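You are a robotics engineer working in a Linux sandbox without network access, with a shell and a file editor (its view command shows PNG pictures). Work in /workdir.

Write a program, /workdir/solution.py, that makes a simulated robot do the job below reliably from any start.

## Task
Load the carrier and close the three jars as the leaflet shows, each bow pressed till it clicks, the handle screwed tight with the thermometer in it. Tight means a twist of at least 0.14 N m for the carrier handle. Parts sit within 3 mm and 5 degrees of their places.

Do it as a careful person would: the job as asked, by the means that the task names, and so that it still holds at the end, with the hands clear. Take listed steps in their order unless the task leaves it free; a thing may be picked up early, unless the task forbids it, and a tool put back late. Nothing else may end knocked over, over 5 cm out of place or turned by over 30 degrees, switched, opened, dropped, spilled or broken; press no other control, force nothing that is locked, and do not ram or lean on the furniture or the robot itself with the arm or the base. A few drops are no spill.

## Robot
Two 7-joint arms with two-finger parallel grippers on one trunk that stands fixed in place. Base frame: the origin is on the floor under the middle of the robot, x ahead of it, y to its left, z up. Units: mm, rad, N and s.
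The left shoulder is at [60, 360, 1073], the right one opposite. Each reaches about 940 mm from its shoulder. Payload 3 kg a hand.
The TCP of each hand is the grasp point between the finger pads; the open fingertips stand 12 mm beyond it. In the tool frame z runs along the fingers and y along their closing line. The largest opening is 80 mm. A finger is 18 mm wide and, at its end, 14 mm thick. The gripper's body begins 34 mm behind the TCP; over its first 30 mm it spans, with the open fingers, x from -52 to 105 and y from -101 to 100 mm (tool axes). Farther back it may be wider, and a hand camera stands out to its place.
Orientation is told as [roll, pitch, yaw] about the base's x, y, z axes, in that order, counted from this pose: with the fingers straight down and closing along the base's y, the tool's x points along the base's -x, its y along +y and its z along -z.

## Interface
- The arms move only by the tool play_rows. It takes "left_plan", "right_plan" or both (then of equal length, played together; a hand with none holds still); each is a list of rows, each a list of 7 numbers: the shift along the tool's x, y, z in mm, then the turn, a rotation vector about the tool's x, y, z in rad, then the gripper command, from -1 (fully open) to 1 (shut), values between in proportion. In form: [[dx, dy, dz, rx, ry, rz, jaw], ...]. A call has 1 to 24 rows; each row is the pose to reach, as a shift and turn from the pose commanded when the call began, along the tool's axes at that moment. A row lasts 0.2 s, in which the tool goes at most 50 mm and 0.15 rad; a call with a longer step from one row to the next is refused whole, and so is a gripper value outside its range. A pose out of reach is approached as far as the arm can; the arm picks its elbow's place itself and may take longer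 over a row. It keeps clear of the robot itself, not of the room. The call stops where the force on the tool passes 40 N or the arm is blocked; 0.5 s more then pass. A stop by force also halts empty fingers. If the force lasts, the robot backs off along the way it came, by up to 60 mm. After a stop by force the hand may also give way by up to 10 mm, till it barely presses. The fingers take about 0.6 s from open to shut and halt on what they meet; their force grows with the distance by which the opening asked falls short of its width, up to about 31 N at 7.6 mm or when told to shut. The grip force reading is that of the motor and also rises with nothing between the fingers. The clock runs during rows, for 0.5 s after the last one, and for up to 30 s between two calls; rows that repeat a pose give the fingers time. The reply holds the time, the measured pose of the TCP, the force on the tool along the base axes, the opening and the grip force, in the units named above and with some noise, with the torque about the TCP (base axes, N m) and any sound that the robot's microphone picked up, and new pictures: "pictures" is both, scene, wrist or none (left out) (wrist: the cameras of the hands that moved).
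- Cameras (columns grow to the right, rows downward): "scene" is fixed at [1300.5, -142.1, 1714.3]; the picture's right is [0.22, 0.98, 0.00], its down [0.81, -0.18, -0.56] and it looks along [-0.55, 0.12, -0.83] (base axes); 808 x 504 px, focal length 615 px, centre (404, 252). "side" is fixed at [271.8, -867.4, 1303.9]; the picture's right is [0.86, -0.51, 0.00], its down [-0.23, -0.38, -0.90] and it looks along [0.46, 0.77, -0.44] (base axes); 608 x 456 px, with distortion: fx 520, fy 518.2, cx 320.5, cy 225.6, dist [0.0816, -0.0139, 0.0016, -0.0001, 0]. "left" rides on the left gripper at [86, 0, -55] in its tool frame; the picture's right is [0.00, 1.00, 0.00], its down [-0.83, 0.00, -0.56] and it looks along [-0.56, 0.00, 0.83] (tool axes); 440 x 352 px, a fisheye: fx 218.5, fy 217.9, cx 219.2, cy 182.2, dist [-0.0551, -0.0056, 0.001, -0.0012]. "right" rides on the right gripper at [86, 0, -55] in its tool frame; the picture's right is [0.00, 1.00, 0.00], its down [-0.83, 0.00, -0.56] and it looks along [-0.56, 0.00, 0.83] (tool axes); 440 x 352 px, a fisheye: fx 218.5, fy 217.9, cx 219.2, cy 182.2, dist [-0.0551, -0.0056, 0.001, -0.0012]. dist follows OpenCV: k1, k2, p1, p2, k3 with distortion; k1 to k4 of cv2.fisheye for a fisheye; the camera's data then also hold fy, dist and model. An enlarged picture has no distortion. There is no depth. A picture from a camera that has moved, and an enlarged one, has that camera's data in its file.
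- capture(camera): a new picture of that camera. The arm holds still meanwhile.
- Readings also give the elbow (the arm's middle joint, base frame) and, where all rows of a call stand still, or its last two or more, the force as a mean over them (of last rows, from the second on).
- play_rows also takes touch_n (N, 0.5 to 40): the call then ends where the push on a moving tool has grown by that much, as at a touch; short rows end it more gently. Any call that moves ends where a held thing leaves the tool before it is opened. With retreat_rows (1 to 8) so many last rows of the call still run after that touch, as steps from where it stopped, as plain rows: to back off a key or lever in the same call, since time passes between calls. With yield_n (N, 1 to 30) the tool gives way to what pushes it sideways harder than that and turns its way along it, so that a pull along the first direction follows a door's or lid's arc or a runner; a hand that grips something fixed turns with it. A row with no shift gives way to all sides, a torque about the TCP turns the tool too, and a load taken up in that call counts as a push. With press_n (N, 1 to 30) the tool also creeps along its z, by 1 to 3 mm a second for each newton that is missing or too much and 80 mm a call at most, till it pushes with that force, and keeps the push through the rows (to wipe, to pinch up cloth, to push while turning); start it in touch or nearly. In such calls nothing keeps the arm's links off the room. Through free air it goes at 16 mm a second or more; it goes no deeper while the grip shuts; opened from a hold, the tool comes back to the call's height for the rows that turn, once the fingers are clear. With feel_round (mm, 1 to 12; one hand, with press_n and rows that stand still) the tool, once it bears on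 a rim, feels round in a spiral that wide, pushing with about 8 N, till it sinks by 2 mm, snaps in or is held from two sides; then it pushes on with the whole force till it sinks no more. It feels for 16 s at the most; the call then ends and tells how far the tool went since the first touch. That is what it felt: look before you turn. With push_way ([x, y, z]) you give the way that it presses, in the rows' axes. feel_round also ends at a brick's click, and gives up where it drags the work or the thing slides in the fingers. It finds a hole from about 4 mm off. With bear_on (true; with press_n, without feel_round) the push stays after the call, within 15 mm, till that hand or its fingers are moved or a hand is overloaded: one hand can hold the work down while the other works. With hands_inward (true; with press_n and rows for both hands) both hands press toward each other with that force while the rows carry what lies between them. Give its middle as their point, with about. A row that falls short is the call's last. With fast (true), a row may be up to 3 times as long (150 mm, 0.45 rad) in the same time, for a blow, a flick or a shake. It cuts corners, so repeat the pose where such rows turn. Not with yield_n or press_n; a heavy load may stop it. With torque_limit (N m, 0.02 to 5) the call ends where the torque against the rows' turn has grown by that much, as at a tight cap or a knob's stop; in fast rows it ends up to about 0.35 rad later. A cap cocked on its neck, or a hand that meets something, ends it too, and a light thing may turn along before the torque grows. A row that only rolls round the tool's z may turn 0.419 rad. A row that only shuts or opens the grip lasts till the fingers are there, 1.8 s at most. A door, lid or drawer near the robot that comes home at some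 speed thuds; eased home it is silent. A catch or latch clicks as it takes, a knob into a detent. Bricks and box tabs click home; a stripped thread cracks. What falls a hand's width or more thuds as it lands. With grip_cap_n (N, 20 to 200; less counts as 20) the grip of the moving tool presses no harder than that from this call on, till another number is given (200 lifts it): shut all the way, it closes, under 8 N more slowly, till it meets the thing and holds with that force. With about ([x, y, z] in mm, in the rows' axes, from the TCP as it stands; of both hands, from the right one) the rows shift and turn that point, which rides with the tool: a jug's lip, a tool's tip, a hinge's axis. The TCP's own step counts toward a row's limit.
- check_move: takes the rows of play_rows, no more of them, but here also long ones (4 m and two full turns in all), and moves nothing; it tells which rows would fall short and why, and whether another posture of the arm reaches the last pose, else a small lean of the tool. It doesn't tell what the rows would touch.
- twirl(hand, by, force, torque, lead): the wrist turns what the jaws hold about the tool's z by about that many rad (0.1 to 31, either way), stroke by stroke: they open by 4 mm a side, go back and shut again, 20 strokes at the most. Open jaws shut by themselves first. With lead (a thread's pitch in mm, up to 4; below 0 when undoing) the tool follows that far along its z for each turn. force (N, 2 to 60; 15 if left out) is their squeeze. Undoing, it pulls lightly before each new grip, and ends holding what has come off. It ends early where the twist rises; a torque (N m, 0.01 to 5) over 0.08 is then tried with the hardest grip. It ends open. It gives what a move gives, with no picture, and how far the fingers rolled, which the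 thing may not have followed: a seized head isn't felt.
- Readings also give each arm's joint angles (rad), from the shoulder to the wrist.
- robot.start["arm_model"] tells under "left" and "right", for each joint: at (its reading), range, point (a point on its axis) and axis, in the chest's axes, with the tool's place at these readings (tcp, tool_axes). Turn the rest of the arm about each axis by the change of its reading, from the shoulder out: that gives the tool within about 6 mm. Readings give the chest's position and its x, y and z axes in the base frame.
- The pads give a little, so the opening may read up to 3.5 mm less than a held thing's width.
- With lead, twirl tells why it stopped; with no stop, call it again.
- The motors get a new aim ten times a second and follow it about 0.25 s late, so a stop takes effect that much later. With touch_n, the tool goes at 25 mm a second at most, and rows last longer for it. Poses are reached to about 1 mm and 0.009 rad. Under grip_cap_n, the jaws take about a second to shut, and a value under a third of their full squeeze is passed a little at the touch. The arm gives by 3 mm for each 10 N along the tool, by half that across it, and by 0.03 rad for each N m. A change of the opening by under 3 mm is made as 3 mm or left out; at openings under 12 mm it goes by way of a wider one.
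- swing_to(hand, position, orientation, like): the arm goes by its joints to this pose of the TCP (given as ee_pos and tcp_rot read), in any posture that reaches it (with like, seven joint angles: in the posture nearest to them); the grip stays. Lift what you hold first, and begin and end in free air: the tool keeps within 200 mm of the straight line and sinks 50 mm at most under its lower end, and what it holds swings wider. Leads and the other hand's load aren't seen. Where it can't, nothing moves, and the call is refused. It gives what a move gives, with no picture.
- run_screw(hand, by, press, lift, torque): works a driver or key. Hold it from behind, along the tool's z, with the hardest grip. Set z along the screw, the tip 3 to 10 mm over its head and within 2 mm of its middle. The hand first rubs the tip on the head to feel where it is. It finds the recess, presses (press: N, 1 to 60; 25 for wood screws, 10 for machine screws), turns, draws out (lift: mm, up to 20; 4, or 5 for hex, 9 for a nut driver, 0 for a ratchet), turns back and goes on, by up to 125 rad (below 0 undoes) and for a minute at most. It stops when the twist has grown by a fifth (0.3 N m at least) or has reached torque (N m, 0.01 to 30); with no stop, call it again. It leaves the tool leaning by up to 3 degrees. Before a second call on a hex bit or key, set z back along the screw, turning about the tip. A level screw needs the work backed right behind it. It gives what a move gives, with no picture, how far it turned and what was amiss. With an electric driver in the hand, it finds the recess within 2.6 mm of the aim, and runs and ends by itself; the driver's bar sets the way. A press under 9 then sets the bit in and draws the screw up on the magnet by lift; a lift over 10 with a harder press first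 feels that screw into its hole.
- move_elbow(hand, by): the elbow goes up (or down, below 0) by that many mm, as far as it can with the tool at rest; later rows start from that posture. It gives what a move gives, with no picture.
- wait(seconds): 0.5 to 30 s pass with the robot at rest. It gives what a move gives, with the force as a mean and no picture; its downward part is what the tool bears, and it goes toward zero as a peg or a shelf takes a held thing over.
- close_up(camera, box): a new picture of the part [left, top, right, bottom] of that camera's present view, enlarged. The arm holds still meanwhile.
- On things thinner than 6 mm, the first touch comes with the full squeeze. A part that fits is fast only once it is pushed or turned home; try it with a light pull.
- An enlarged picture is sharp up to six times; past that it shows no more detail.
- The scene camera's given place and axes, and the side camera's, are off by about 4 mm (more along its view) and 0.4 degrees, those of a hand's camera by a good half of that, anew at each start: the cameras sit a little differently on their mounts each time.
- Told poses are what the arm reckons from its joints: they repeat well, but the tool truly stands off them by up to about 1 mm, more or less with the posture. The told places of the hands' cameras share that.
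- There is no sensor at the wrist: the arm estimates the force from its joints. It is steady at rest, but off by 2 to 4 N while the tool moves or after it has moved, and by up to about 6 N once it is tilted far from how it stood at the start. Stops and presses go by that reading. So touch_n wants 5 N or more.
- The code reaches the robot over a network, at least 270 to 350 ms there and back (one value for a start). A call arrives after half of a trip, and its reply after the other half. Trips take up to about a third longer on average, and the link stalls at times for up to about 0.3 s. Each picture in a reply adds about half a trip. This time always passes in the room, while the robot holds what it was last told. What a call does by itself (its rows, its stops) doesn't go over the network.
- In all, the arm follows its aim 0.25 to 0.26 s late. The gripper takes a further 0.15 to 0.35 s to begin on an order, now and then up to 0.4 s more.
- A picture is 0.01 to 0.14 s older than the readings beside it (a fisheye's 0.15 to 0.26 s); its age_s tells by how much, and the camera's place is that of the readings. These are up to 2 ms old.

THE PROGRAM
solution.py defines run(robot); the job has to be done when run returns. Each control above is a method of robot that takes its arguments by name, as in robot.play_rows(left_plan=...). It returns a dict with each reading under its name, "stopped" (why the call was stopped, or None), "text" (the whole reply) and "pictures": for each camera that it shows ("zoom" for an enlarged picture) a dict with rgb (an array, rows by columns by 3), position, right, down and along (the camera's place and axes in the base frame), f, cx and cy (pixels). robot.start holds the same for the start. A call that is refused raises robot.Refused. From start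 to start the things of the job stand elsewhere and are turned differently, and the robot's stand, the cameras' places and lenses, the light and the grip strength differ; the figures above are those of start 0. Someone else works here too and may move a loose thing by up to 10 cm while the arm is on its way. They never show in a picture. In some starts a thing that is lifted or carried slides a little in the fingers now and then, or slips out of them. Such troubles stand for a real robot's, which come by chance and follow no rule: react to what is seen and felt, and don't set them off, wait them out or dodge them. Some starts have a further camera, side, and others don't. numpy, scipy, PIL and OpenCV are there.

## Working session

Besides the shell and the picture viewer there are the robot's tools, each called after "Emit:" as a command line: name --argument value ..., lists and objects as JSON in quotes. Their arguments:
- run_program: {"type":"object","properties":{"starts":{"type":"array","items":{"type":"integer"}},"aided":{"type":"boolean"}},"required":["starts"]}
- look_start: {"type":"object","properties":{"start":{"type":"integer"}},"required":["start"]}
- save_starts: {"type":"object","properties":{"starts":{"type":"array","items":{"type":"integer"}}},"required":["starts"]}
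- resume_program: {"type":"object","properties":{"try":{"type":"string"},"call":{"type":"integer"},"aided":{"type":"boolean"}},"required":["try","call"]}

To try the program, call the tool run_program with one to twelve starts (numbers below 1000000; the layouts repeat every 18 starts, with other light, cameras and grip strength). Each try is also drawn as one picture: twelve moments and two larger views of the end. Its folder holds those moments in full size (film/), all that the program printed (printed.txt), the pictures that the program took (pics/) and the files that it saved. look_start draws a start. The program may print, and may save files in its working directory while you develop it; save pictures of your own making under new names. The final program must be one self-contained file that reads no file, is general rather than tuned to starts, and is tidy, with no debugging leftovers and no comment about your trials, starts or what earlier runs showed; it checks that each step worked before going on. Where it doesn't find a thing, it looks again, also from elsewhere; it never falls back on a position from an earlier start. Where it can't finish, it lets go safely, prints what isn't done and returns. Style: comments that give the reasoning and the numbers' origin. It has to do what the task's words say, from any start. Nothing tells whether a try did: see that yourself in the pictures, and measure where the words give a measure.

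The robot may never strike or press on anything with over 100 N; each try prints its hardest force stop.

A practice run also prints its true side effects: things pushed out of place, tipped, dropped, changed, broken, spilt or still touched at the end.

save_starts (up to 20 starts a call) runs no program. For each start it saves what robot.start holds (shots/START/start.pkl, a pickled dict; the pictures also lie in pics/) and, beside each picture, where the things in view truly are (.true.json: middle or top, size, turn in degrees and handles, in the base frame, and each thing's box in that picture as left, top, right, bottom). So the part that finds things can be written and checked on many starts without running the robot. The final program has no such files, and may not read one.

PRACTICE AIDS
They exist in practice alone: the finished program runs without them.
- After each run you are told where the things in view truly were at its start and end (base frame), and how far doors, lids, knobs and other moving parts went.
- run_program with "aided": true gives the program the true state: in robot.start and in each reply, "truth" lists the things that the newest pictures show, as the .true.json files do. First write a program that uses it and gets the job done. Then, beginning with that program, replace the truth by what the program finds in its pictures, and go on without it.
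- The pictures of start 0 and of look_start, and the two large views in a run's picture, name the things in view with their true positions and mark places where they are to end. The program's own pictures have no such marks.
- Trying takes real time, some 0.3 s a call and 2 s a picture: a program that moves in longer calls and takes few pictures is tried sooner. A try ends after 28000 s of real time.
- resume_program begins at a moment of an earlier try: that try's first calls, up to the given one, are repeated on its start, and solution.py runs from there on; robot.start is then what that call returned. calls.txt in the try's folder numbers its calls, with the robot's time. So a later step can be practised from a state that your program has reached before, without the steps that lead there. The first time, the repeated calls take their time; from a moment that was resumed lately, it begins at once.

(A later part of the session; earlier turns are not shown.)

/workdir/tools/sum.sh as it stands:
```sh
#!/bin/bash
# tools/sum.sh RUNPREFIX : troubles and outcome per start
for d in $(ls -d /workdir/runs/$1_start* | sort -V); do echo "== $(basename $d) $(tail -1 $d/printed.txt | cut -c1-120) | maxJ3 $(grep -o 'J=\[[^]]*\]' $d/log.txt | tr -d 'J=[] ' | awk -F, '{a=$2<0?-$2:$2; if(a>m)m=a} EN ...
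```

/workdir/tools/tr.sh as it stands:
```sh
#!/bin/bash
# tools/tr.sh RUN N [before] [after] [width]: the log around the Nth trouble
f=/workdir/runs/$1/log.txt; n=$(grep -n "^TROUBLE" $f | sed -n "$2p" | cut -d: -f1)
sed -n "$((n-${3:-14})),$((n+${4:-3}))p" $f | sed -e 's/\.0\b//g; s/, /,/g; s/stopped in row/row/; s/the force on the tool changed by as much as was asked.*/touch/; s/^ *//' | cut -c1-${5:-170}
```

Emit:
run_program --starts '[1,3,6,7,8,9,10,11,12,14,15,16]'

```text
start 1: the program ran to its end; ended at 1086 s after 485 calls; force stops 0; side effects: none; picture: runs/025_start1/film.png
truly, at the start (base frame, mm): jar carrier middle [777.0, 34.0, 751.0], turned -167.0 degrees; small jar of apricots middle [582.0, 498.0, 778.0], turned 27.0 degrees; rubber ring middle [630.0, -204.0, 758.0], turned -75.0 degrees; glass lid middle [679.0, 335.0, 746.0], turned -172.0 degrees; small jar of apricots middle [833.0, 196.0, 778.0], turned -102.0 degrees; rubber ring middle [717.0, -181.0, 758.0], turned -75.0 degrees; glass lid middle [792.0, 299.0, 746.0], turned 133.0 degrees; small jar of apricots middle [918.0, 380.0, 778.0], turned -106.0 degrees; rubber ring middle [805.0, -159.0, 758.0], turned -75.0 degrees; glass lid middle [610.0, 44.0, 746.0], turned 13.0 degrees; dial thermometer middle [889.0, -254.0, 769.0], turned -15.0 degrees; spring bow middle [571.0, 308.0, 746.0], turned -100.0 degrees; spring bow middle [697.0, 214.0, 746.0], turned 89.0 degrees; spring bow middle [794.0, 479.0, 746.0], turned -137.0 degrees; carrier handle middle [657.0, -333.0, 762.0], turned -75.0 degrees; draining board middle [731.0, -235.0, 765.0], turned -75.0 degrees
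truly, at the end (base frame, mm): jar carrier middle [691.0, -4.0, 751.0], turned -162.0 degrees; small jar of apricots middle [637.0, 8.0, 783.0], turned -15.0 degrees; rubber ring middle [637.0, 8.0, 813.0], turned -86.0 degrees; glass lid middle [636.0, 8.0, 821.0], turned -169.0 degrees; small jar of apricots middle [707.0, -57.0, 783.0], turned -99.0 degrees; rubber ring middle [707.0, -57.0, 813.0], turned -71.0 degrees; glass lid middle [728.0, 38.0, 821.0], turned 151.0 degrees; small jar of apricots middle [729.0, 38.0, 783.0], turned -163.0 degrees; rubber ring middle [729.0, 38.0, 813.0], turned -71.0 degrees; glass lid middle [707.0, -57.0, 821.0], turned 10.0 degrees; dial thermometer middle [692.0, -4.0, 855.0], turned -176.0 degrees; spring bow middle [707.0, -57.0, 824.0], turned -102.0 degrees; spring bow middle [637.0, 8.0, 824.0], turned 78.0 degrees; spring bow middle [729.0, 38.0, 824.0], turned 78.0 degrees; carrier handle middle [691.0, -4.0, 818.0], turned -159.0 degrees; draining board middle [731.0, -235.0, 765.0], turned -75.0 degrees
again: the lid isn't between the fingers
done

start 3: the program ran to its end; ended at 1053 s after 483 calls; force stops 0; side effects: none; picture: runs/025_start3/film.png
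truly, at the start (base frame, mm): jar carrier middle [746.0, 38.0, 751.0], turned 90.0 degrees; small jar of apricots middle [581.0, 15.0, 778.0], turned -28.0 degrees; rubber ring middle [630.0, -200.0, 758.0], turned -92.0 degrees; glass lid middle [578.0, 105.0, 746.0], turned -174.0 degrees; small jar of apricots middle [950.0, 321.0, 778.0], turned -126.0 degrees; rubber ring middle [720.0, -203.0, 758.0], turned -92.0 degrees; glass lid middle [743.0, 311.0, 746.0], turned -83.0 degrees; small jar of apricots middle [833.0, 250.0, 778.0], turned -88.0 degrees; rubber ring middle [810.0, -206.0, 758.0], turned -92.0 degrees; glass lid middle [798.0, 411.0, 746.0], turned -133.0 degrees; dial thermometer middle [651.0, -419.0, 752.0], turned 161.0 degrees; spring bow middle [724.0, 201.0, 746.0], turned -165.0 degrees; spring bow middle [637.0, 420.0, 746.0], turned 177.0 degrees; spring bow middle [620.0, 203.0, 746.0], turned 38.0 degrees; carrier handle middle [839.0, -387.0, 758.0], turned -152.0 degrees; draining board middle [718.0, -258.0, 765.0], turned -92.0 degrees
truly, at the end (base frame, mm): jar carrier middle [690.0, 13.0, 751.0], turned 91.0 degrees; small jar of apricots middle [633.0, 13.0, 783.0], turned -28.0 degrees; rubber ring middle [633.0, 13.0, 813.0], turned -87.0 degrees; glass lid middle [633.0, 13.0, 821.0], turned -173.0 degrees; small jar of apricots middle [716.0, 62.0, 783.0], turned -154.0 degrees; rubber ring middle [718.0, -36.0, 813.0], turned -109.0 degrees; glass lid middle [718.0, -36.0, 821.0], turned -84.0 degrees; small jar of apricots middle [719.0, -35.0, 783.0], turned -89.0 degrees; rubber ring middle [715.0, 62.0, 813.0], turned -93.0 degrees; glass lid middle [716.0, 63.0, 821.0], turned -131.0 degrees; dial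 thermometer middle [690.0, 14.0, 855.0], turned -176.0 degrees; spring bow middle [716.0, 62.0, 824.0], turned -89.0 degrees; spring bow middle [719.0, -35.0, 824.0], turned -90.0 degrees; spring bow middle [633.0, 13.0, 824.0], turned -89.0 degrees; carrier handle middle [690.0, 13.0, 818.0], turned -158.0 degrees; draining board middle [718.0, -258.0, 765.0], turned -92.0 degrees
done

start 6: the program ran to its end; ended at 1166 s after 517 calls; force stops 0; side effects: none; picture: runs/025_start6/film.png
truly, at the start (base frame, mm): jar carrier middle [752.0, -140.0, 751.0], turned 92.0 degrees; small jar of apricots middle [789.0, 210.0, 778.0], turned 164.0 degrees; rubber ring middle [677.0, -336.0, 758.0], turned -92.0 degrees; glass lid middle [584.0, -128.0, 746.0], turned -160.0 degrees; small jar of apricots middle [657.0, 287.0, 778.0], turned 98.0 degrees; rubber ring middle [767.0, -339.0, 758.0], turned -92.0 degrees; glass lid middle [918.0, 236.0, 746.0], turned 166.0 degrees; small jar of apricots middle [853.0, 47.0, 778.0], turned -170.0 degrees; rubber ring middle [857.0, -342.0, 758.0], turned -92.0 degrees; glass lid middle [568.0, 88.0, 746.0], turned -80.0 degrees; dial thermometer middle [708.0, -471.0, 769.0], turned -142.0 degrees; spring bow middle [796.0, 302.0, 746.0], turned 116.0 degrees; spring bow middle [641.0, 34.0, 746.0], turned -98.0 degrees; spring bow middle [633.0, 179.0, 746.0], turned 137.0 degrees; carrier handle middle [618.0, -444.0, 757.0], turned -48.0 degrees; draining board middle [765.0, -394.0, 765.0], turned -92.0 degrees
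truly, at the end (base frame, mm): jar carrier middle [688.0, -12.0, 751.0], turned 81.0 degrees; small jar of apricots middle [707.0, -65.0, 783.0], turned 154.0 degrees; rubber ring middle [632.0, -3.0, 813.0], turned -104.0 degrees; glass lid middle [632.0, -4.0, 821.0], turned -155.0 degrees; small jar of apricots middle [632.0, -3.0, 783.0], turned 104.0 degrees; rubber ring middle [706.0, -65.0, 813.0], turned -89.0 degrees; glass lid middle [723.0, 32.0, 821.0], turned -99.0 degrees; small jar of apricots middle [723.0, 31.0, 783.0], turned 151.0 degrees; rubber ring middle [723.0, 31.0, 813.0], turned -88.0 degrees; glass lid middle [707.0, -64.0, 821.0], turned -75.0 degrees; dial thermometer middle [688.0, -12.0, 855.0], turned -148.0 degrees; spring bow middle [723.0, 31.0, 824.0], turned -100.0 degrees; spring bow middle [707.0, -65.0, 824.0], turned -100.0 degrees; spring bow middle [632.0, -3.0, 824.0], turned -99.0 degrees; carrier handle middle [688.0, -12.0, 818.0], turned -158.0 degrees; draining board middle [765.0, -394.0, 765.0], turned -92.0 degrees
done

start 7: the program ran to its end; ended at 1077 s after 495 calls; force stops 0; side effects: none; picture: runs/025_start7/film.png
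truly, at the start (base frame, mm): jar carrier middle [781.0, 24.0, 751.0], turned -87.0 degrees; small jar of apricots middle [605.0, 203.0, 778.0], turned 12.0 degrees; rubber ring middle [679.0, -162.0, 758.0], turned -96.0 degrees; glass lid middle [594.0, 445.0, 746.0], turned 87.0 degrees; small jar of apricots middle [624.0, 6.0, 778.0], turned -62.0 degrees; rubber ring middle [769.0, -171.0, 758.0], turned -96.0 degrees; glass lid middle [623.0, 307.0, 746.0], turned -72.0 degrees; small jar of apricots middle [820.0, 458.0, 778.0], turned 97.0 degrees; rubber ring middle [858.0, -180.0, 758.0], turned -96.0 degrees; glass lid middle [715.0, 407.0, 746.0], turned -14.0 degrees; dial thermometer middle [568.0, -184.0, 761.0], turned -59.0 degrees; spring bow middle [784.0, 197.0, 746.0], turned 102.0 degrees; spring bow middle [788.0, 310.0, 746.0], turned -10.0 degrees; spring bow middle [877.0, 231.0, 746.0], turned -62.0 degrees; carrier handle middle [782.0, -358.0, 758.0], turned -145.0 degrees; draining board middle [763.0, -226.0, 765.0], turned -96.0 degrees
truly, at the end (base frame, mm): jar carrier middle [682.0, 18.0, 751.0], turned -89.0 degrees; small jar of apricots middle [654.0, -31.0, 783.0], turned 13.0 degrees; rubber ring middle [654.0, -31.0, 813.0], turned -108.0 degrees; glass lid middle [654.0, -30.0, 821.0], turned 88.0 degrees; small jar of apricots middle [737.0, 19.0, 783.0], turned 0.0 degrees; rubber ring middle [737.0, 19.0, 813.0], turned -93.0 degrees; glass lid middle [736.0, 20.0, 821.0], turned -60.0 degrees; small jar of apricots middle [652.0, 66.0, 783.0], turned 99.0 degrees; rubber ring middle [651.0, 66.0, 813.0], turned -108.0 degrees; glass lid middle [651.0, 66.0, 821.0], turned -12.0 degrees; dial thermometer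 middle [682.0, 18.0, 855.0], turned -160.0 degrees; spring bow middle [737.0, 19.0, 824.0], turned -29.0 degrees; spring bow middle [654.0, -31.0, 824.0], turned -29.0 degrees; spring bow middle [652.0, 66.0, 824.0], turned -29.0 degrees; carrier handle middle [682.0, 18.0, 818.0], turned -164.0 degrees; draining board middle [763.0, -226.0, 765.0], turned -96.0 degrees
again: the left hand met something over the bow
done

start 8: the program ran to its end; ended at 807 s after 412 calls; force stops 0; side effects: none; picture: runs/025_start8/film.png
truly, at the start (base frame, mm): jar carrier middle [750.0, 57.0, 751.0], turned -87.0 degrees; small jar of apricots middle [590.0, 166.0, 778.0], turned -54.0 degrees; rubber ring middle [656.0, -147.0, 758.0], turned -91.0 degrees; glass lid middle [598.0, 302.0, 746.0], turned -3.0 degrees; small jar of apricots middle [694.0, 233.0, 778.0], turned 177.0 degrees; rubber ring middle [746.0, -149.0, 758.0], turned -91.0 degrees; glass lid middle [837.0, 469.0, 746.0], turned -106.0 degrees; small jar of apricots middle [851.0, 250.0, 778.0], turned 80.0 degrees; rubber ring middle [836.0, -150.0, 758.0], turned -91.0 degrees; glass lid middle [923.0, 353.0, 746.0], turned -66.0 degrees; dial thermometer middle [766.0, -411.0, 761.0], turned 74.0 degrees; spring bow middle [613.0, 403.0, 746.0], turned 77.0 degrees; spring bow middle [827.0, 386.0, 746.0], turned -13.0 degrees; spring bow middle [701.0, 518.0, 746.0], turned -179.0 degrees; carrier handle middle [869.0, -81.0, 757.0], turned -160.0 degrees; draining board middle [745.0, -204.0, 765.0], turned -91.0 degrees
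truly, at the end (base frame, mm): jar carrier middle [677.0, 21.0, 751.0], turned -83.0 degrees; small jar of apricots middle [654.0, -31.0, 783.0], turned -93.0 degrees; rubber ring middle [654.0, -31.0, 813.0], turned -98.0 degrees; glass lid middle [654.0, -30.0, 821.0], turned 3.0 degrees; small jar of apricots middle [732.0, 26.0, 783.0], turned 169.0 degrees; rubber ring middle [732.0, 26.0, 813.0], turned -85.0 degrees; glass lid middle [731.0, 27.0, 821.0], turned -99.0 degrees; small jar of apricots middle [643.0, 64.0, 783.0], turned 72.0 degrees; rubber ring middle [642.0, 64.0, 813.0], turned -98.0 degrees; glass lid middle [642.0, 64.0, 821.0], turned 31.0 degrees; dial thermometer middle [766.0, -411.0, 761.0], turned 74.0 degrees; spring bow middle [654.0, -31.0, 824.0], turned -23.0 degrees; spring bow middle [643.0, 64.0, 824.0], turned -23.0 degrees; spring bow middle [732.0, 26.0, 824.0], turned -23.0 degrees; carrier handle middle [869.0, -81.0, 757.0], turned -160.0 degrees; draining board middle [745.0, -204.0, 765.0], turned -91.0 degrees
again: the bow slipped from the left hand
again: the bow slipped from the left hand
again: there is no way to take the handle
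again: there is no way to take the handle
again: there is no way to take the handle
again: there is no way to take the handle
again: there is no way to take the handle
again: there is no way to take the handle
again: there is no way to take the handle
again: there is no way to take the handle
stopped: a step fails again and again
not done: handle, thermometer

start 9: the program ran to its end; ended at 1133 s after 528 calls; force stops 0; side effects: none; picture: runs/025_start9/film.png
truly, at the start (base frame, mm): jar carrier middle [787.0, -167.0, 751.0], turned 73.0 degrees; small jar of apricots middle [641.0, 307.0, 778.0], turned 169.0 degrees; rubber ring middle [676.0, -364.0, 758.0], turned -92.0 degrees; glass lid middle [614.0, -156.0, 746.0], turned 31.0 degrees; small jar of apricots middle [900.0, 159.0, 778.0], turned 24.0 degrees; rubber ring middle [766.0, -366.0, 758.0], turned -92.0 degrees; glass lid middle [684.0, 37.0, 746.0], turned 8.0 degrees; small jar of apricots middle [783.0, 18.0, 778.0], turned 82.0 degrees; rubber ring middle [856.0, -369.0, 758.0], turned -92.0 degrees; glass lid middle [723.0, 175.0, 746.0], turned -123.0 degrees; dial thermometer middle [828.0, -590.0, 752.0], turned 91.0 degrees; spring bow middle [597.0, -2.0, 746.0], turned -77.0 degrees; spring bow middle [753.0, 324.0, 746.0], turned 165.0 degrees; spring bow middle [594.0, 108.0, 746.0], turned 159.0 degrees; carrier handle middle [640.0, -509.0, 758.0], turned 73.0 degrees
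truly, at the end (base frame, mm): jar carrier middle [651.0, -82.0, 751.0], turned 71.0 degrees; small jar of apricots middle [597.0, -64.0, 783.0], turned 166.0 degrees; rubber ring middle [597.0, -64.0, 813.0], turned -93.0 degrees; glass lid middle [662.0, -137.0, 821.0], turned 13.0 degrees; small jar of apricots middle [693.0, -45.0, 783.0], turned -9.0 degrees; rubber ring middle [662.0, -136.0, 813.0], turned -108.0 degrees; glass lid middle [597.0, -63.0, 821.0], turned 5.0 degrees; small jar of apricots middle [662.0, -136.0, 783.0], turned 80.0 degrees; rubber ring middle [694.0, -45.0, 813.0], turned -94.0 degrees; glass lid middle [693.0, -45.0, 821.0], turned -112.0 degrees; dial thermometer middle [651.0, -81.0, 855.0], turned 84.0 degrees; spring bow middle [597.0, -64.0, 824.0], turned -109.0 degrees; spring bow middle [693.0, -45.0, 824.0], turned 71.0 degrees; spring bow middle [662.0, -136.0, 824.0], turned 71.0 degrees; carrier handle middle [651.0, -82.0, 818.0], turned -168.0 degrees; draining board middle [764.0, -421.0, 765.0], turned -92.0 degrees
done

start 10: the program ran to its end; ended at 1002 s after 473 calls; force stops 0; side effects: none; picture: runs/025_start10/film.png
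truly, at the start (base frame, mm): jar carrier middle [772.0, 41.0, 751.0], turned 167.0 degrees; small jar of apricots middle [581.0, -37.0, 778.0], turned -19.0 degrees; rubber ring middle [680.0, -157.0, 758.0], turned -103.0 degrees; glass lid middle [576.0, 227.0, 746.0], turned 72.0 degrees; small jar of apricots middle [672.0, 202.0, 778.0], turned 88.0 degrees; rubber ring middle [768.0, -177.0, 758.0], turned -103.0 degrees; glass lid middle [711.0, 315.0, 746.0], turned -131.0 degrees; small jar of apricots middle [797.0, 217.0, 778.0], turned 49.0 degrees; rubber ring middle [855.0, -196.0, 758.0], turned -103.0 degrees; glass lid middle [853.0, 323.0, 746.0], turned 149.0 degrees; dial thermometer middle [851.0, -346.0, 761.0], turned 55.0 degrees; spring bow middle [587.0, 465.0, 746.0], turned 179.0 degrees; spring bow middle [713.0, 511.0, 746.0], turned -149.0 degrees; spring bow middle [590.0, 321.0, 746.0], turned -25.0 degrees; carrier handle middle [562.0, -222.0, 754.0], turned -168.0 degrees; draining board middle [756.0, -230.0, 765.0], turned -103.0 degrees
truly, at the end (base frame, mm): jar carrier middle [683.0, 9.0, 751.0], turned 165.0 degrees; small jar of apricots middle [669.0, -44.0, 783.0], turned 26.0 degrees; rubber ring middle [670.0, -45.0, 813.0], turned -117.0 degrees; glass lid middle [669.0, -44.0, 821.0], turned 73.0 degrees; small jar of apricots middle [736.0, 24.0, 783.0], turned 102.0 degrees; rubber ring middle [736.0, 23.0, 813.0], turned -101.0 degrees; glass lid middle [736.0, 23.0, 821.0], turned -117.0 degrees; small jar of apricots middle [643.0, 50.0, 783.0], turned 46.0 degrees; rubber ring middle [643.0, 49.0, 813.0], turned -105.0 degrees; glass lid middle [643.0, 50.0, 821.0], turned 131.0 degrees; dial thermometer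 middle [683.0, 9.0, 855.0], turned 179.0 degrees; spring bow middle [736.0, 24.0, 824.0], turned -16.0 degrees; spring bow middle [643.0, 50.0, 824.0], turned -17.0 degrees; spring bow middle [669.0, -44.0, 824.0], turned -16.0 degrees; carrier handle middle [683.0, 9.0, 818.0], turned -161.0 degrees; draining board middle [756.0, -230.0, 765.0], turned -103.0 degrees
again: swing_to was refused: it found no way there; nothing moved
done

start 11: the program ran to its end; ended at 1213 s after 569 calls; force stops 0; side effects: none; picture: runs/025_start11/film.png
truly, at the start (base frame, mm): jar carrier middle [750.0, 0.0, 751.0], turned -90.0 degrees; small jar of apricots middle [585.0, -72.0, 778.0], turned -162.0 degrees; rubber ring middle [634.0, -213.0, 758.0], turned -89.0 degrees; glass lid middle [597.0, 50.0, 746.0], turned -109.0 degrees; small jar of apricots middle [663.0, 283.0, 778.0], turned 47.0 degrees; rubber ring middle [724.0, -211.0, 758.0], turned -89.0 degrees; glass lid middle [763.0, 308.0, 746.0], turned 101.0 degrees; small jar of apricots middle [779.0, 178.0, 778.0], turned 18.0 degrees; rubber ring middle [814.0, -209.0, 758.0], turned -89.0 degrees; glass lid middle [910.0, 341.0, 746.0], turned 148.0 degrees; dial thermometer middle [842.0, -134.0, 761.0], turned -144.0 degrees; spring bow middle [604.0, 424.0, 746.0], turned 154.0 degrees; spring bow middle [602.0, 138.0, 746.0], turned -40.0 degrees; spring bow middle [707.0, 405.0, 746.0], turned -157.0 degrees; carrier handle middle [794.0, -347.0, 762.0], turned 111.0 degrees; draining board middle [725.0, -266.0, 765.0], turned -89.0 degrees
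truly, at the end (base frame, mm): jar carrier middle [692.0, 1.0, 751.0], turned -90.0 degrees; small jar of apricots middle [665.0, 49.0, 783.0], turned 179.0 degrees; rubber ring middle [665.0, 49.0, 813.0], turned -88.0 degrees; glass lid middle [665.0, 50.0, 821.0], turned -94.0 degrees; small jar of apricots middle [663.0, -48.0, 783.0], turned 46.0 degrees; rubber ring middle [664.0, -49.0, 813.0], turned -108.0 degrees; glass lid middle [663.0, -48.0, 821.0], turned 101.0 degrees; small jar of apricots middle [748.0, -1.0, 783.0], turned 32.0 degrees; rubber ring middle [748.0, -1.0, 813.0], turned -85.0 degrees; glass lid middle [748.0, 0.0, 821.0], turned -128.0 degrees; dial thermometer middle [693.0, 0.0, 855.0], turned -147.0 degrees; spring bow middle [665.0, 49.0, 824.0], turned 30.0 degrees; spring bow middle [748.0, -1.0, 824.0], turned -150.0 degrees; spring bow middle [663.0, -48.0, 824.0], turned 30.0 degrees; carrier handle middle [692.0, 1.0, 818.0], turned -165.0 degrees; draining board middle [725.0, -266.0, 765.0], turned -89.0 degrees
again: the bow slipped from the left hand
again: the bow slipped from the left hand
done

start 12: the program ran to its end; ended at 493 s after 248 calls; force stops 0; side effects: none; picture: runs/025_start12/film.png
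truly, at the start (base frame, mm): jar carrier middle [774.0, -49.0, 751.0], turned -149.0 degrees; small jar of apricots middle [591.0, 63.0, 778.0], turned 67.0 degrees; rubber ring middle [664.0, -303.0, 758.0], turned -83.0 degrees; glass lid middle [594.0, -163.0, 746.0], turned 6.0 degrees; small jar of apricots middle [751.0, 147.0, 778.0], turned -90.0 degrees; rubber ring middle [753.0, -292.0, 758.0], turned -83.0 degrees; glass lid middle [937.0, 347.0, 746.0], turned -180.0 degrees; small jar of apricots middle [912.0, 195.0, 778.0], turned 149.0 degrees; rubber ring middle [842.0, -281.0, 758.0], turned -83.0 degrees; glass lid middle [618.0, 151.0, 746.0], turned -91.0 degrees; dial thermometer middle [571.0, -383.0, 761.0], turned -16.0 degrees; spring bow middle [642.0, 411.0, 746.0], turned 90.0 degrees; spring bow middle [871.0, 436.0, 746.0], turned -62.0 degrees; spring bow middle [618.0, 300.0, 746.0], turned 111.0 degrees; carrier handle middle [840.0, -357.0, 762.0], turned 59.0 degrees; draining board middle [760.0, -346.0, 765.0], turned -83.0 degrees
truly, at the end (base frame, mm): jar carrier middle [690.0, 0.0, 751.0], turned -148.0 degrees; small jar of apricots middle [634.0, -2.0, 783.0], turned 149.0 degrees; rubber ring middle [634.0, -2.0, 813.0], turned -80.0 degrees; glass lid middle [600.0, -620.0, 746.0], turned 6.0 degrees; small jar of apricots middle [720.0, -48.0, 783.0], turned -73.0 degrees; rubber ring middle [719.0, -49.0, 817.0], turned -97.0 degrees; glass lid middle [937.0, 347.0, 746.0], turned -180.0 degrees; small jar of apricots middle [716.0, 50.0, 783.0], turned 107.0 degrees; rubber ring middle [842.0, -281.0, 758.0], turned -83.0 degrees; glass lid middle [618.0, 151.0, 746.0], turned -91.0 degrees; dial thermometer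 middle [571.0, -383.0, 761.0], turned -16.0 degrees; spring bow middle [642.0, 411.0, 746.0], turned 90.0 degrees; spring bow middle [871.0, 436.0, 746.0], turned -62.0 degrees; spring bow middle [618.0, 300.0, 746.0], turned 111.0 degrees; carrier handle middle [840.0, -357.0, 762.0], turned 59.0 degrees; draining board middle [760.0, -346.0, 765.0], turned -83.0 degrees
again: the jar isn't between the fingers
again: the ring doesn't sit right
again: there is no way to take the ring
again: there is no way to take the ring
again: there is no way to take the ring
again: there is no way to take the ring
again: there is no way to take the ring
again: there is no way to take the ring
again: there is no way to take the ring
stopped: a step fails again and again
not done: ring, ring, lid, lid, lid, bow, bow, bow, handle, thermometer

start 14: the program ran to its end; ended at 659 s after 353 calls; force stops 0; side effects: none; picture: runs/025_start14/film.png
truly, at the start (base frame, mm): jar carrier middle [628.0, -94.0, 751.0], turned 7.0 degrees; small jar of apricots middle [585.0, 262.0, 778.0], turned -133.0 degrees; rubber ring middle [646.0, -320.0, 758.0], turned -100.0 degrees; glass lid middle [653.0, 62.0, 746.0], turned -6.0 degrees; small jar of apricots middle [860.0, 271.0, 778.0], turned -24.0 degrees; rubber ring middle [735.0, -335.0, 758.0], turned -100.0 degrees; glass lid middle [842.0, -103.0, 746.0], turned 64.0 degrees; small jar of apricots middle [676.0, 203.0, 778.0], turned 90.0 degrees; rubber ring middle [823.0, -350.0, 758.0], turned -100.0 degrees; glass lid middle [838.0, 154.0, 746.0], turned -83.0 degrees; dial thermometer middle [604.0, -461.0, 760.0], turned -141.0 degrees; spring bow middle [583.0, 389.0, 746.0], turned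 -171.0 degrees; spring bow middle [699.0, 278.0, 746.0], turned 9.0 degrees; spring bow middle [759.0, 146.0, 746.0], turned 61.0 degrees; carrier handle middle [660.0, -515.0, 757.0], turned 30.0 degrees; draining board middle [726.0, -389.0, 765.0], turned -100.0 degrees
truly, at the end (base frame, mm): jar carrier middle [628.0, -94.0, 751.0], turned 7.0 degrees; small jar of apricots middle [621.0, -39.0, 783.0], turned -21.0 degrees; rubber ring middle [621.0, -39.0, 813.0], turned -107.0 degrees; glass lid middle [620.0, -39.0, 821.0], turned 1.0 degrees; small jar of apricots middle [680.0, -116.0, 783.0], turned -47.0 degrees; rubber ring middle [584.0, -127.0, 813.0], turned -92.0 degrees; glass lid middle [680.0, -116.0, 821.0], turned 71.0 degrees; small jar of apricots middle [584.0, -127.0, 783.0], turned 82.0 degrees; rubber ring middle [680.0, -116.0, 813.0], turned -105.0 degrees; glass lid middle [584.0, -126.0, 821.0], turned -121.0 degrees; dial thermometer middle [604.0, -461.0, 760.0], turned -141.0 degrees; spring bow middle [600.0, -14.0, 751.0], turned 42.0 degrees; spring bow middle [621.0, -39.0, 824.0], turned 7.0 degrees; spring bow middle [759.0, 146.0, 746.0], turned 61.0 degrees; carrier handle middle [660.0, -515.0, 757.0], turned 30.0 degrees; draining board middle [726.0, -389.0, 765.0], turned -100.0 degrees
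again: the bow slipped from the right hand
again: there is no way to take the bow
again: there is no way to take the bow
again: there is no way to take the bow
again: there is no way to take the bow
again: there is no way to take the bow
again: there is no way to take the bow
again: there is no way to take the bow
stopped: a step fails again and again
not done: bow, bow, handle, thermometer

start 15: the program ran to its end; ended at 1154 s after 535 calls; force stops 0; side effects: none; picture: runs/025_start15/film.png
truly, at the start (base frame, mm): jar carrier middle [795.0, -73.0, 751.0], turned 177.0 degrees; small jar of apricots middle [605.0, -20.0, 778.0], turned 41.0 degrees; rubber ring middle [603.0, -280.0, 758.0], turned -92.0 degrees; glass lid middle [676.0, 306.0, 746.0], turned -118.0 degrees; small jar of apricots middle [605.0, -161.0, 778.0], turned 113.0 degrees; rubber ring middle [693.0, -283.0, 758.0], turned -92.0 degrees; glass lid middle [776.0, 331.0, 746.0], turned -125.0 degrees; small jar of apricots middle [632.0, 117.0, 778.0], turned -165.0 degrees; rubber ring middle [783.0, -286.0, 758.0], turned -92.0 degrees; glass lid middle [595.0, 425.0, 746.0], turned -119.0 degrees; dial thermometer middle [597.0, -414.0, 769.0], turned 23.0 degrees; spring bow middle [789.0, 218.0, 746.0], turned 122.0 degrees; spring bow middle [736.0, 79.0, 746.0], turned -80.0 degrees; spring bow middle [860.0, 98.0, 746.0], turned -25.0 degrees; carrier handle middle [731.0, -431.0, 758.0], turned -173.0 degrees; draining board middle [691.0, -338.0, 765.0], turned -92.0 degrees
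truly, at the end (base frame, mm): jar carrier middle [687.0, -45.0, 751.0], turned 175.0 degrees; small jar of apricots middle [738.0, -21.0, 783.0], turned 22.0 degrees; rubber ring middle [642.0, -13.0, 813.0], turned -84.0 degrees; glass lid middle [683.0, -100.0, 821.0], turned -123.0 degrees; small jar of apricots middle [642.0, -13.0, 783.0], turned 153.0 degrees; rubber ring middle [683.0, -100.0, 813.0], turned -84.0 degrees; glass lid middle [739.0, -21.0, 821.0], turned -131.0 degrees; small jar of apricots middle [683.0, -100.0, 783.0], turned -155.0 degrees; rubber ring middle [739.0, -20.0, 813.0], turned -83.0 degrees; glass lid middle [642.0, -13.0, 821.0], turned -110.0 degrees; dial thermometer middle [687.0, -44.0, 855.0], turned 177.0 degrees; spring bow middle [642.0, -13.0, 824.0], turned 55.0 degrees; spring bow middle [683.0, -100.0, 824.0], turned 55.0 degrees; spring bow middle [738.0, -21.0, 824.0], turned 55.0 degrees; carrier handle middle [687.0, -45.0, 818.0], turned -170.0 degrees; draining board middle [691.0, -338.0, 765.0], turned -92.0 degrees
again: the left hand met something over the bow
again: the left hand met something over the bow
again: the left hand met something over the bow
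again: the left hand met something over the bow
again: the left hand met something over the bow
again: the left hand met something over the bow
done

start 16: the program ran to its end; ended at 1727 s after 794 calls; force stops 0; side effects: none; picture: runs/025_start16/film.png
truly, at the start (base frame, mm): jar carrier middle [800.0, -69.0, 751.0], turned 11.0 degrees; small jar of apricots middle [639.0, 22.0, 778.0], turned 9.0 degrees; rubber ring middle [640.0, -255.0, 758.0], turned -90.0 degrees; glass lid middle [872.0, 405.0, 746.0], turned 145.0 degrees; small jar of apricots middle [621.0, -79.0, 778.0], turned 40.0 degrees; rubber ring middle [730.0, -255.0, 758.0], turned -90.0 degrees; glass lid middle [744.0, 270.0, 746.0], turned 67.0 degrees; small jar of apricots middle [609.0, 205.0, 778.0], turned 152.0 degrees; rubber ring middle [820.0, -255.0, 758.0], turned -90.0 degrees; glass lid middle [784.0, 158.0, 746.0], turned -143.0 degrees; dial thermometer middle [797.0, -503.0, 761.0], turned -124.0 degrees; spring bow middle [584.0, 363.0, 746.0], turned 149.0 degrees; spring bow middle [791.0, 403.0, 746.0], turned 83.0 degrees; spring bow middle [878.0, 233.0, 746.0], turned -51.0 degrees; carrier handle middle [810.0, -382.0, 762.0], turned -64.0 degrees; draining board middle [730.0, -310.0, 765.0], turned -90.0 degrees
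truly, at the end (base frame, mm): jar carrier middle [701.0, -4.0, 751.0], turned 1.0 degrees; small jar of apricots middle [652.0, -34.0, 783.0], turned 11.0 degrees; rubber ring middle [652.0, -34.0, 813.0], turned -104.0 degrees; glass lid middle [699.0, 52.0, 821.0], turned 100.0 degrees; small jar of apricots middle [748.0, -32.0, 783.0], turned 27.0 degrees; rubber ring middle [749.0, -32.0, 813.0], turned -89.0 degrees; glass lid middle [651.0, -33.0, 821.0], turned 67.0 degrees; small jar of apricots middle [700.0, 52.0, 783.0], turned 168.0 degrees; rubber ring middle [700.0, 52.0, 813.0], turned -91.0 degrees; glass lid middle [748.0, -32.0, 821.0], turned -143.0 degrees; dial thermometer middle [797.0, -503.0, 761.0], turned -124.0 degrees; spring bow middle [652.0, -34.0, 824.0], turned -59.0 degrees; spring bow middle [748.0, -32.0, 824.0], turned -59.0 degrees; spring bow middle [700.0, 52.0, 824.0], turned -60.0 degrees; carrier handle middle [701.0, -4.0, 818.0], turned -179.0 degrees; draining board middle [730.0, -310.0, 765.0], turned -90.0 degrees
again: the left hand met something over the bow
again: the handle slipped from the left hand
again: no handle is to be seen
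again: no handle is to be seen
again: no handle is to be seen
again: no handle is to be seen
again: no handle is to be seen
again: no handle is to be seen
again: no handle is to be seen
stopped: a step fails again and again
not done: handle, thermometer
```

```bash
cd /workdir; tools/sum.sh 024; tools/sum.sh 025
```

```text
== 024_start13 done | maxJ3 1.4
== 025_start1 done | maxJ3 1.3
in pick after c40: the lid isn't between the fingers
== 025_start3 done | maxJ3 1.5
== 025_start6 done | maxJ3 1.4
== 025_start7 done | maxJ3 1.3
in pick after c347: the left hand met something over the bow
== 025_start8 not done: handle, thermometer | maxJ3 1.3
in hand_over after c253: the bow slipped from the left hand
in hand_over after c311: the bow slipped from the left hand
in make_room after c397: there is no way to take the handle
in make_room after c399: there is no way to take the handle
in make_room after c401: there is no way to take the handle
== 025_start9 done | maxJ3 1.4
== 025_start10 done | maxJ3 1.5
in hand_over after c366: swing_to was refused: it found no way there; nothing moved
== 025_start11 done | maxJ3 1.4
in hand_over after c302: the bow slipped from the left hand
in hand_over after c438: the bow slipped from the left hand
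== 025_start12 not done: ring, ring, lid, lid, lid, bow, bow, bow, handle, thermometer | maxJ3 0.7
in pick after c67: the jar isn't between the fingers
in check after c192: the ring doesn't sit right
in make_room after c217: there is no way to take the ring
in make_room after c222: there is no way to take the ring
in make_room after c227: there is no way to take the ring
== 025_start14 not done: bow, bow, handle, thermometer | maxJ3 1.5
in put_on after c309: the bow slipped from the right hand
in make_room after c322: there is no way to take the bow
in make_room after c328: there is no way to take the bow
in make_room after c333: there is no way to take the bow
in make_room after c338: there is no way to take the bow
== 025_start15 done | maxJ3 1.4
in pick after c355: the left hand met something over the bow
in pick after c362: the left hand met something over the bow
in pick after c368: the left hand met something over the bow
in pick after c375: the left hand met something over the bow
in pick after c381: the left hand met something over the bow
== 025_start16 not done: handle, thermometer | maxJ3 2.1
in pick after c361: the left hand met something over the bow
in screw after c474: the handle slipped from the left hand
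```

```bash
cd /workdir; echo "-- 16 handle"; tools/tr.sh 025_start16 2 16 4 230; echo "-- 8 bow"; tools/tr.sh 025_start8 1 20 2 200
```

```text
-- 16 handle
insert left  
c461 t=883 l 8 {'touch_n': 6} p=[684.1,-16.9,881.4] r=[-0,0,-84] F=[-0.1,-0.1,-1.8] Tz=0.01 w=31.7 J=[0.9,0.5,-0.7] STOP row 8 (left hand): touch
screw left handle
c462 t=926 l twirl {'hand': 'left','by': 12,'force': 25,'torque': 0.2,'lead': 1.25} p=[683.9,-15.1,878.8] r=[-1,-0,128] F=[0.5,-1.7,-2.3] Tz=-0.07 w=48.6 J=[0.9,0.7,-3.2]  fingers rolled: 12.008 | strokes: 5
c463 t=979 l twirl {'hand': 'left','by': 12,'force': 25,'torque': 0.2,'lead': 1.25} p=[684.3,-15.5,876.6] r=[-0,1,160] F=[0.5,-1.6,-1.9] Tz=0.04 w=48.6 J=[0.9,0.6,-2.7]  fingers rolled: 12.008 | strokes: 5
c464 t=1004 l twirl {'hand': 'left','by': 12,'force': 25,'torque': 0.2,'lead': 1.25} p=[683.4,-15.5,876.5] r=[0,-0,-91] F=[2.1,-1.8,-2.5] Tz=0.02 w=49.3 J=[0.8,0.3,-0.9] STOP the twist at the wrist rose to the torque asked for fin
c465 t=1005 l 1  p=[683.4,-15.5,876.5] r=[0,-0,-91] F=[2.1,-1.8,-2.6] Tz=0.01 w=49.3 J=[0.8,0.3,-0.9]  
c466 t=1007 l 3  p=[683.5,-15.3,916.2] r=[0,-0,-91] F=[0.9,-1.7,-3] Tz=-0.03 w=49.3 J=[0.7,0.3,-0.9]  
v108 carrier loose=[3,3,0.7,0,0,2] m=0.98/197 at=[683.3,-16.8,752.2] d=[1,-0.8,0.1] rot=[0,-0,0] 0.2s
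c468 t=1010 l 6  p=[683,-17.3,904.6] r=[-0,0,-69] F=[1.6,-1,-1.7] Tz=0.03 w=49.3 J=[0.8,0.2,-0.6]  
c469 t=1012 l 6 {'touch_n': 8} p=[683,-17.1,875.7] r=[-0,0,-69] F=[0.5,-1.4,-2.1] Tz=0.05 w=49.3 J=[0.8,0.2,-0.6]  
c470 t=1014 l 1  p=[683.4,-16.9,875.9] r=[-0,0,-69] F=[0.6,-0.7,-1.6] Tz=0.05 w=31.7 J=[0.8,0.2,-0.6]  
c471 t=1023 l 20 {'press_n': 15,'torque_limit': 0.5} p=[682.3,-21.2,875.4] r=[0,-0,-102] F=[-4.9,-5.5,14.9] Tz=0.47 w=30.2 J=[0.8,0.3,-1.1]  
c472 t=1028 l 20 {'press_n': 15,'torque_limit': 0.5} p=[682.9,-19.7,871.3] r=[0,0,-137] F=[-6.6,-1.6,11.2] Tz=0.06 w=29.2 J=[0.8,0.4,-1.7]  
c473 t=1030 l 20 {'press_n': 15,'torque_limit': 0.5} p=[681.3,-19.9,866] r=[0,0,-142] F=[-2.1,-2.8,-3] Tz=0 w=0 J=[0.8,0.4,-1.7] STOP row 4 (left hand): the held thing left the tool; the commanded pose is now the measured one 
c474 t=1032 l 1  p=[682.3,-18.3,866.3] r=[0,0,-142] F=[0.8,-0.3,-1.8] Tz=0.02 w=50 J=[0.8,0.4,-1.7]  
TROUBLE in screw after c474: the handle slipped from the left hand
recover 
c475 t=1033 l 1  p=[682.5,-18,895] r=[0,0,-142] F=[1.7,-1.4,-1] Tz=-0.02 w=50 J=[0.8,0.5,-1.7]  
lose handle@[682,-20,808]
c476 t=1037 l 15  p=[619.2,538.8,1001.6] r=[0,-0,-90] F=[-0.3,-1.8,-2.6] Tz=-0.06 w=50 J=[0.2,0.2,-1.9]  
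-- 8 bow
insert left  
c239 t=458 l 8 {'touch_n': 6} p=[644.3,64.4,829.3] r=[-0,0,-68] F=[-1.1,-0.4,2.2] Tz=0.01 w=55.4 J=[0.7,0.2,-0.6] STOP row 8 (left hand): touch
c240 t=459 l 1  p=[644.2,64.5,829.3] r=[-0,0,-68] F=[-1.6,-0.1,1.9] Tz=-0.01 w=74.5 J=[0.7,0.2,-0.6]  
check left lid@[643,66,822] 
c241 t=461 l 3  p=[643.6,64.6,888.5] r=[-0,0,-68] F=[-1.7,-1.3,1.4] Tz=0.01 w=74.5 J=[0.5,0.2,-0.6]  
v072 lid loose=[1.5,1.5,1,1,1,0] m=0.82/304 at=[641.9,65.8,822.3] d=[0.1,-0.2,0.3] rot=[0.1,0.1,-0] 0.1s
v073 carrier loose=[3,3,0.7,0,0,2] m=0.96/228 at=[675.2,20.9,751.9] d=[-0.3,-0.3,-0.1] rot=[0,0,0] 0.2s
pick bow@[610,404,746],bow@[701,520,746],bow@[827,387,747]
c244 t=465 l 9  p=[604,405.2,856] r=[0,-0,-12] F=[-0.8,-0.8,1.1] Tz=-0.1 w=74.5 J=[0.3,-0.1,-0.3]  
c245 t=466 l 1  p=[604,405.7,856] r=[0,0,-12] F=[-0.8,-0.3,1] Tz=-0.08 w=78.5 J=[0.3,-0.1,-0.3]  
v074 bow loose=[4,0.5,4,0,4,0] m=0.93/289 at=[611.7,404.1,746] d=[1.8,-0.1,-0.4] rot=[0,-0,-0.2] 0.2s
c247 t=468 l 1  p=[605.5,405.5,841.7] r=[0,0,-13] F=[-1,-0.5,1.4] Tz=0.02 w=78.5 J=[0.4,-0.1,-0.3]  
c248 t=472 l 8 {'touch_n': 8} p=[605.3,405.6,766.7] r=[0,0,-13] F=[-2.6,-2,2.5] Tz=-0.07 w=78.5 J=[0.6,-0.1,-0.4]  
c249 t=474 l 4 {'touch_n': 8} p=[605.4,405.5,754.3] r=[0,0,-13] F=[-1.9,-1,3.4] Tz=0.17 w=78.5 J=[0.6,-0.1,-0.4]  
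v075 bow loose=[2,0.5,2,0,2,0] m=0.90/288 at=[612.3,403.6,746.1] d=[0.6,-0.6,0] rot=[0,-0,-0.1] 0.1s
c251 t=476 l 1  p=[605.4,405.4,754.5] r=[0,0,-13] F=[-1.9,-1.1,3.5] Tz=0.18 w=62.6 J=[0.6,-0.1,-0.4]  
GOT bow@[612,404,746] left role=1 spot=[0,0,-11] lean=0 w=62.6 in tool [-0.9,-0,8.4]
hand_over left
c252 t=479 l 20  p=[605.1,405.5,878.3] r=[0,-0,-12] F=[-1.8,-0.9,0.8] Tz=-0.07 w=0 J=[0.3,-0.1,-0.3] STOP row 6 (left hand): the held thing left the tool; the commanded pose is now the measured one he
c253 t=480 l 1  p=[605.2,405.4,877.8] r=[0,0,-13] F=[-1.6,-0.6,0.9] Tz=-0.12 w=78.1 J=[0.3,-0.1,-0.3]  
TROUBLE in hand_over after c253: the bow slipped from the left hand
recover 
c254 t=482 l 1  p=[604.7,405.3,897.8] r=[0,0,-13] F=[0,0,0.9] Tz=0 w=78.1 J=[0.3,-0.1,-0.3]  
```

```bash
cd /workdir && echo "-- 15 bow"; tools/tr.sh 025_start15 1 12 1 190; for n in 2 3 4 5 6; do tools/tr.sh 025_start15 $n 1 0 190; done; echo "-- 7"; tools/tr.sh 025_start7 1 8 0 190; echo "-- 16"; tools/tr.sh 025_start16 1 8 0 190
```

```text
-- 15 bow
check right bow@[684,-100,824] 
c346 t=642 r 3  p=[684.3,-100.4,904.1] r=[-0,-0,145] F=[-0.4,-0.4,-1] Tz=-0.12 w=32.1 J=[0.6,0.1,-2.1]  
v088 bow loose=[1.5,1.5,1,1,1,2] m=0.94/170 at=[684.3,-99.4,824] d=[0.4,0.7,-0.4] rot=[0.2,0,-0.1] 0.4s
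v089 carrier loose=[3,3,0.7,0,0,2] m=0.92/229 at=[688.7,-43.9,752.3] d=[0.5,0.3,0] rot=[-0,-0,0.1] 0.2s
pick bow@[859,97,747]
c349 t=646 r 12  p=[619.7,-540.5,999.1] r=[-0,-0,90] F=[-0.9,0,0.8] Tz=-0.14 w=32.1 J=[0.2,-0.3,-1.9]  
c350 t=650 l 13  p=[839.9,99.7,854.4] r=[0,-10,-24] F=[-0.6,0.5,-0.3] Tz=0.12 w=79.7 J=[1.1,0.3,0]  
c351 t=652 l 1  p=[840,99.9,854.6] r=[0,-10,-24] F=[-0.5,0.3,-0.4] Tz=0.13 w=15.9 J=[1.1,0.3,-0]  
v090 bow loose=[4,0.5,4,0,4,0] m=0.94/271 at=[858.5,97,745.9] d=[-0.1,-0.5,-0.6] rot=[0,0,-0.4] 0.2s
c353 t=654 l 1  p=[840.6,98.9,841.4] r=[0,-10,-25] F=[0.7,-0.2,0.9] Tz=0.18 w=15.9 J=[1.2,0.3,-0]  
c354 t=658 l 8 {'touch_n': 8} p=[840,99.1,766.7] r=[0,-10,-25] F=[0.2,1.5,0.2] Tz=0.23 w=15.9 J=[1.3,0.3,-0]  
c355 t=660 l 4 {'touch_n': 8} p=[841.3,99.3,762] r=[0,-10,-25] F=[0.6,0.5,1] Tz=0.21 w=15.9 J=[1.3,0.3,-0] STOP row 4 (left hand): touch
TROUBLE in pick after c355: the left hand met something over the bow
recover 
c362 t=676 l 4 {'touch_n': 8} p=[842.7,100.2,760.9] r=[-0,20,155] F=[0.1,0.7,0.2] Tz=0.15 w=15.9 J=[1.3,0.6,-2.9] STOP row 4 (left hand): touch
TROUBLE in pick after c362: the left hand met something over the bow
c368 t=688 l 4 {'touch_n': 8} p=[843.9,98.3,761.1] r=[0,20,155] F=[-1.8,1.2,2.9] Tz=0.2 w=15.9 J=[1.3,0.6,-3] STOP row 4 (left hand): touch
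TROUBLE in pick after c368: the left hand met something over the bow
c375 t=705 l 4 {'touch_n': 8} p=[844.2,98,761.1] r=[0,-20,-25] F=[-0.4,0.3,0.3] Tz=0.27 w=15.9 J=[1.2,0.2,-0] STOP row 4 (left hand): touch
TROUBLE in pick after c375: the left hand met something over the bow
c381 t=715 l 4 {'touch_n': 8} p=[844.6,97.9,761] r=[0,-20,-25] F=[0,-0.6,0.8] Tz=0.14 w=15.9 J=[1.2,0.2,-0] STOP row 4 (left hand): touch
TROUBLE in pick after c381: the left hand met something over the bow
c388 t=732 l 4 {'touch_n': 8} p=[845.6,99.2,760.8] r=[0,20,155] F=[0.5,0.2,1.1] Tz=0.09 w=15.9 J=[1.3,0.5,-3] STOP row 4 (left hand): touch
TROUBLE in pick after c388: the left hand met something over the bow
-- 7
pick bow@[879,232,747]
c341 t=638 r 15  p=[620,-540.4,1000] r=[0,-0,90] F=[0,-0.4,0.7] Tz=-0.04 w=32.1 J=[0.2,-0.6,-2]  
c342 t=641 l 11  p=[866.7,244.7,856.4] r=[0,-20,-62] F=[-0.6,-0.2,1.8] Tz=-0.02 w=79.9 J=[1.1,0.3,-1]  
c343 t=644 l 1  p=[866.1,243.5,855.4] r=[0,-20,-62] F=[-0.6,0,1.5] Tz=-0.07 w=16.2 J=[1.1,0.3,-1]  
v088 bow loose=[4,0.5,4,0,4,0] m=0.93/266 at=[878.6,229.6,746] d=[-0.7,-2,-0.5] rot=[0,0,-0.3] 0.2s
c345 t=645 l 1  p=[866,241,842.3] r=[0,-20,-62] F=[-0.1,-0.8,1.6] Tz=-0.07 w=16.2 J=[1.1,0.3,-1]  
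c346 t=649 l 8 {'touch_n': 8} p=[866.1,241.9,767.9] r=[-0,-20,-62] F=[-0.7,-0.9,1.4] Tz=0.07 w=16.2 J=[1.3,0.3,-1.1]  
c347 t=651 l 4 {'touch_n': 8} p=[865.8,241.5,762.4] r=[-0,-20,-62] F=[-0.9,-0.5,1] Tz=-0.07 w=16.2 J=[1.3,0.3,-1.1] STOP row 4 (left hand): touch
TROUBLE in pick after c347: the left hand met something over the bow
-- 16
pick bow@[879,233,746]
c355 t=667 r 14  p=[620.5,-540.2,1000.4] r=[0,-0,90] F=[1.4,0.9,-0.7] Tz=0.3 w=32 J=[0.3,-0.8,-2]  
c356 t=670 l 11  p=[863.1,244.4,854.3] r=[-0,-10,-50] F=[-0.8,-0.6,-2.1] Tz=0.09 w=79.9 J=[1.2,0.5,-0.6]  
c357 t=672 l 1  p=[863.2,243.9,853.4] r=[-0,-10,-50] F=[0.1,-0.4,-0.9] Tz=0.1 w=16.6 J=[1.2,0.5,-0.6]  
v090 bow loose=[4,0.5,4,0,4,0] m=0.91/271 at=[877.2,231,745.9] d=[-1.5,-2.1,-0.6] rot=[0,0,-0.1] 0.2s
c359 t=673 l 1  p=[861.7,241.7,841.1] r=[-0,-10,-50] F=[1,-1.3,-2.1] Tz=0.06 w=16.6 J=[1.2,0.5,-0.6]  
c360 t=677 l 8 {'touch_n': 8} p=[861.8,241.1,766.6] r=[-0,-10,-50] F=[0.4,-1.2,-1.9] Tz=0.12 w=16.6 J=[1.3,0.5,-0.7]  
c361 t=679 l 4 {'touch_n': 8} p=[861.8,241.5,762.7] r=[-0,-10,-50] F=[0.1,-0.7,-0.3] Tz=0.08 w=16.6 J=[1.3,0.5,-0.7] STOP row 4 (left hand): touch
TROUBLE in pick after c361: the left hand met something over the bow
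```

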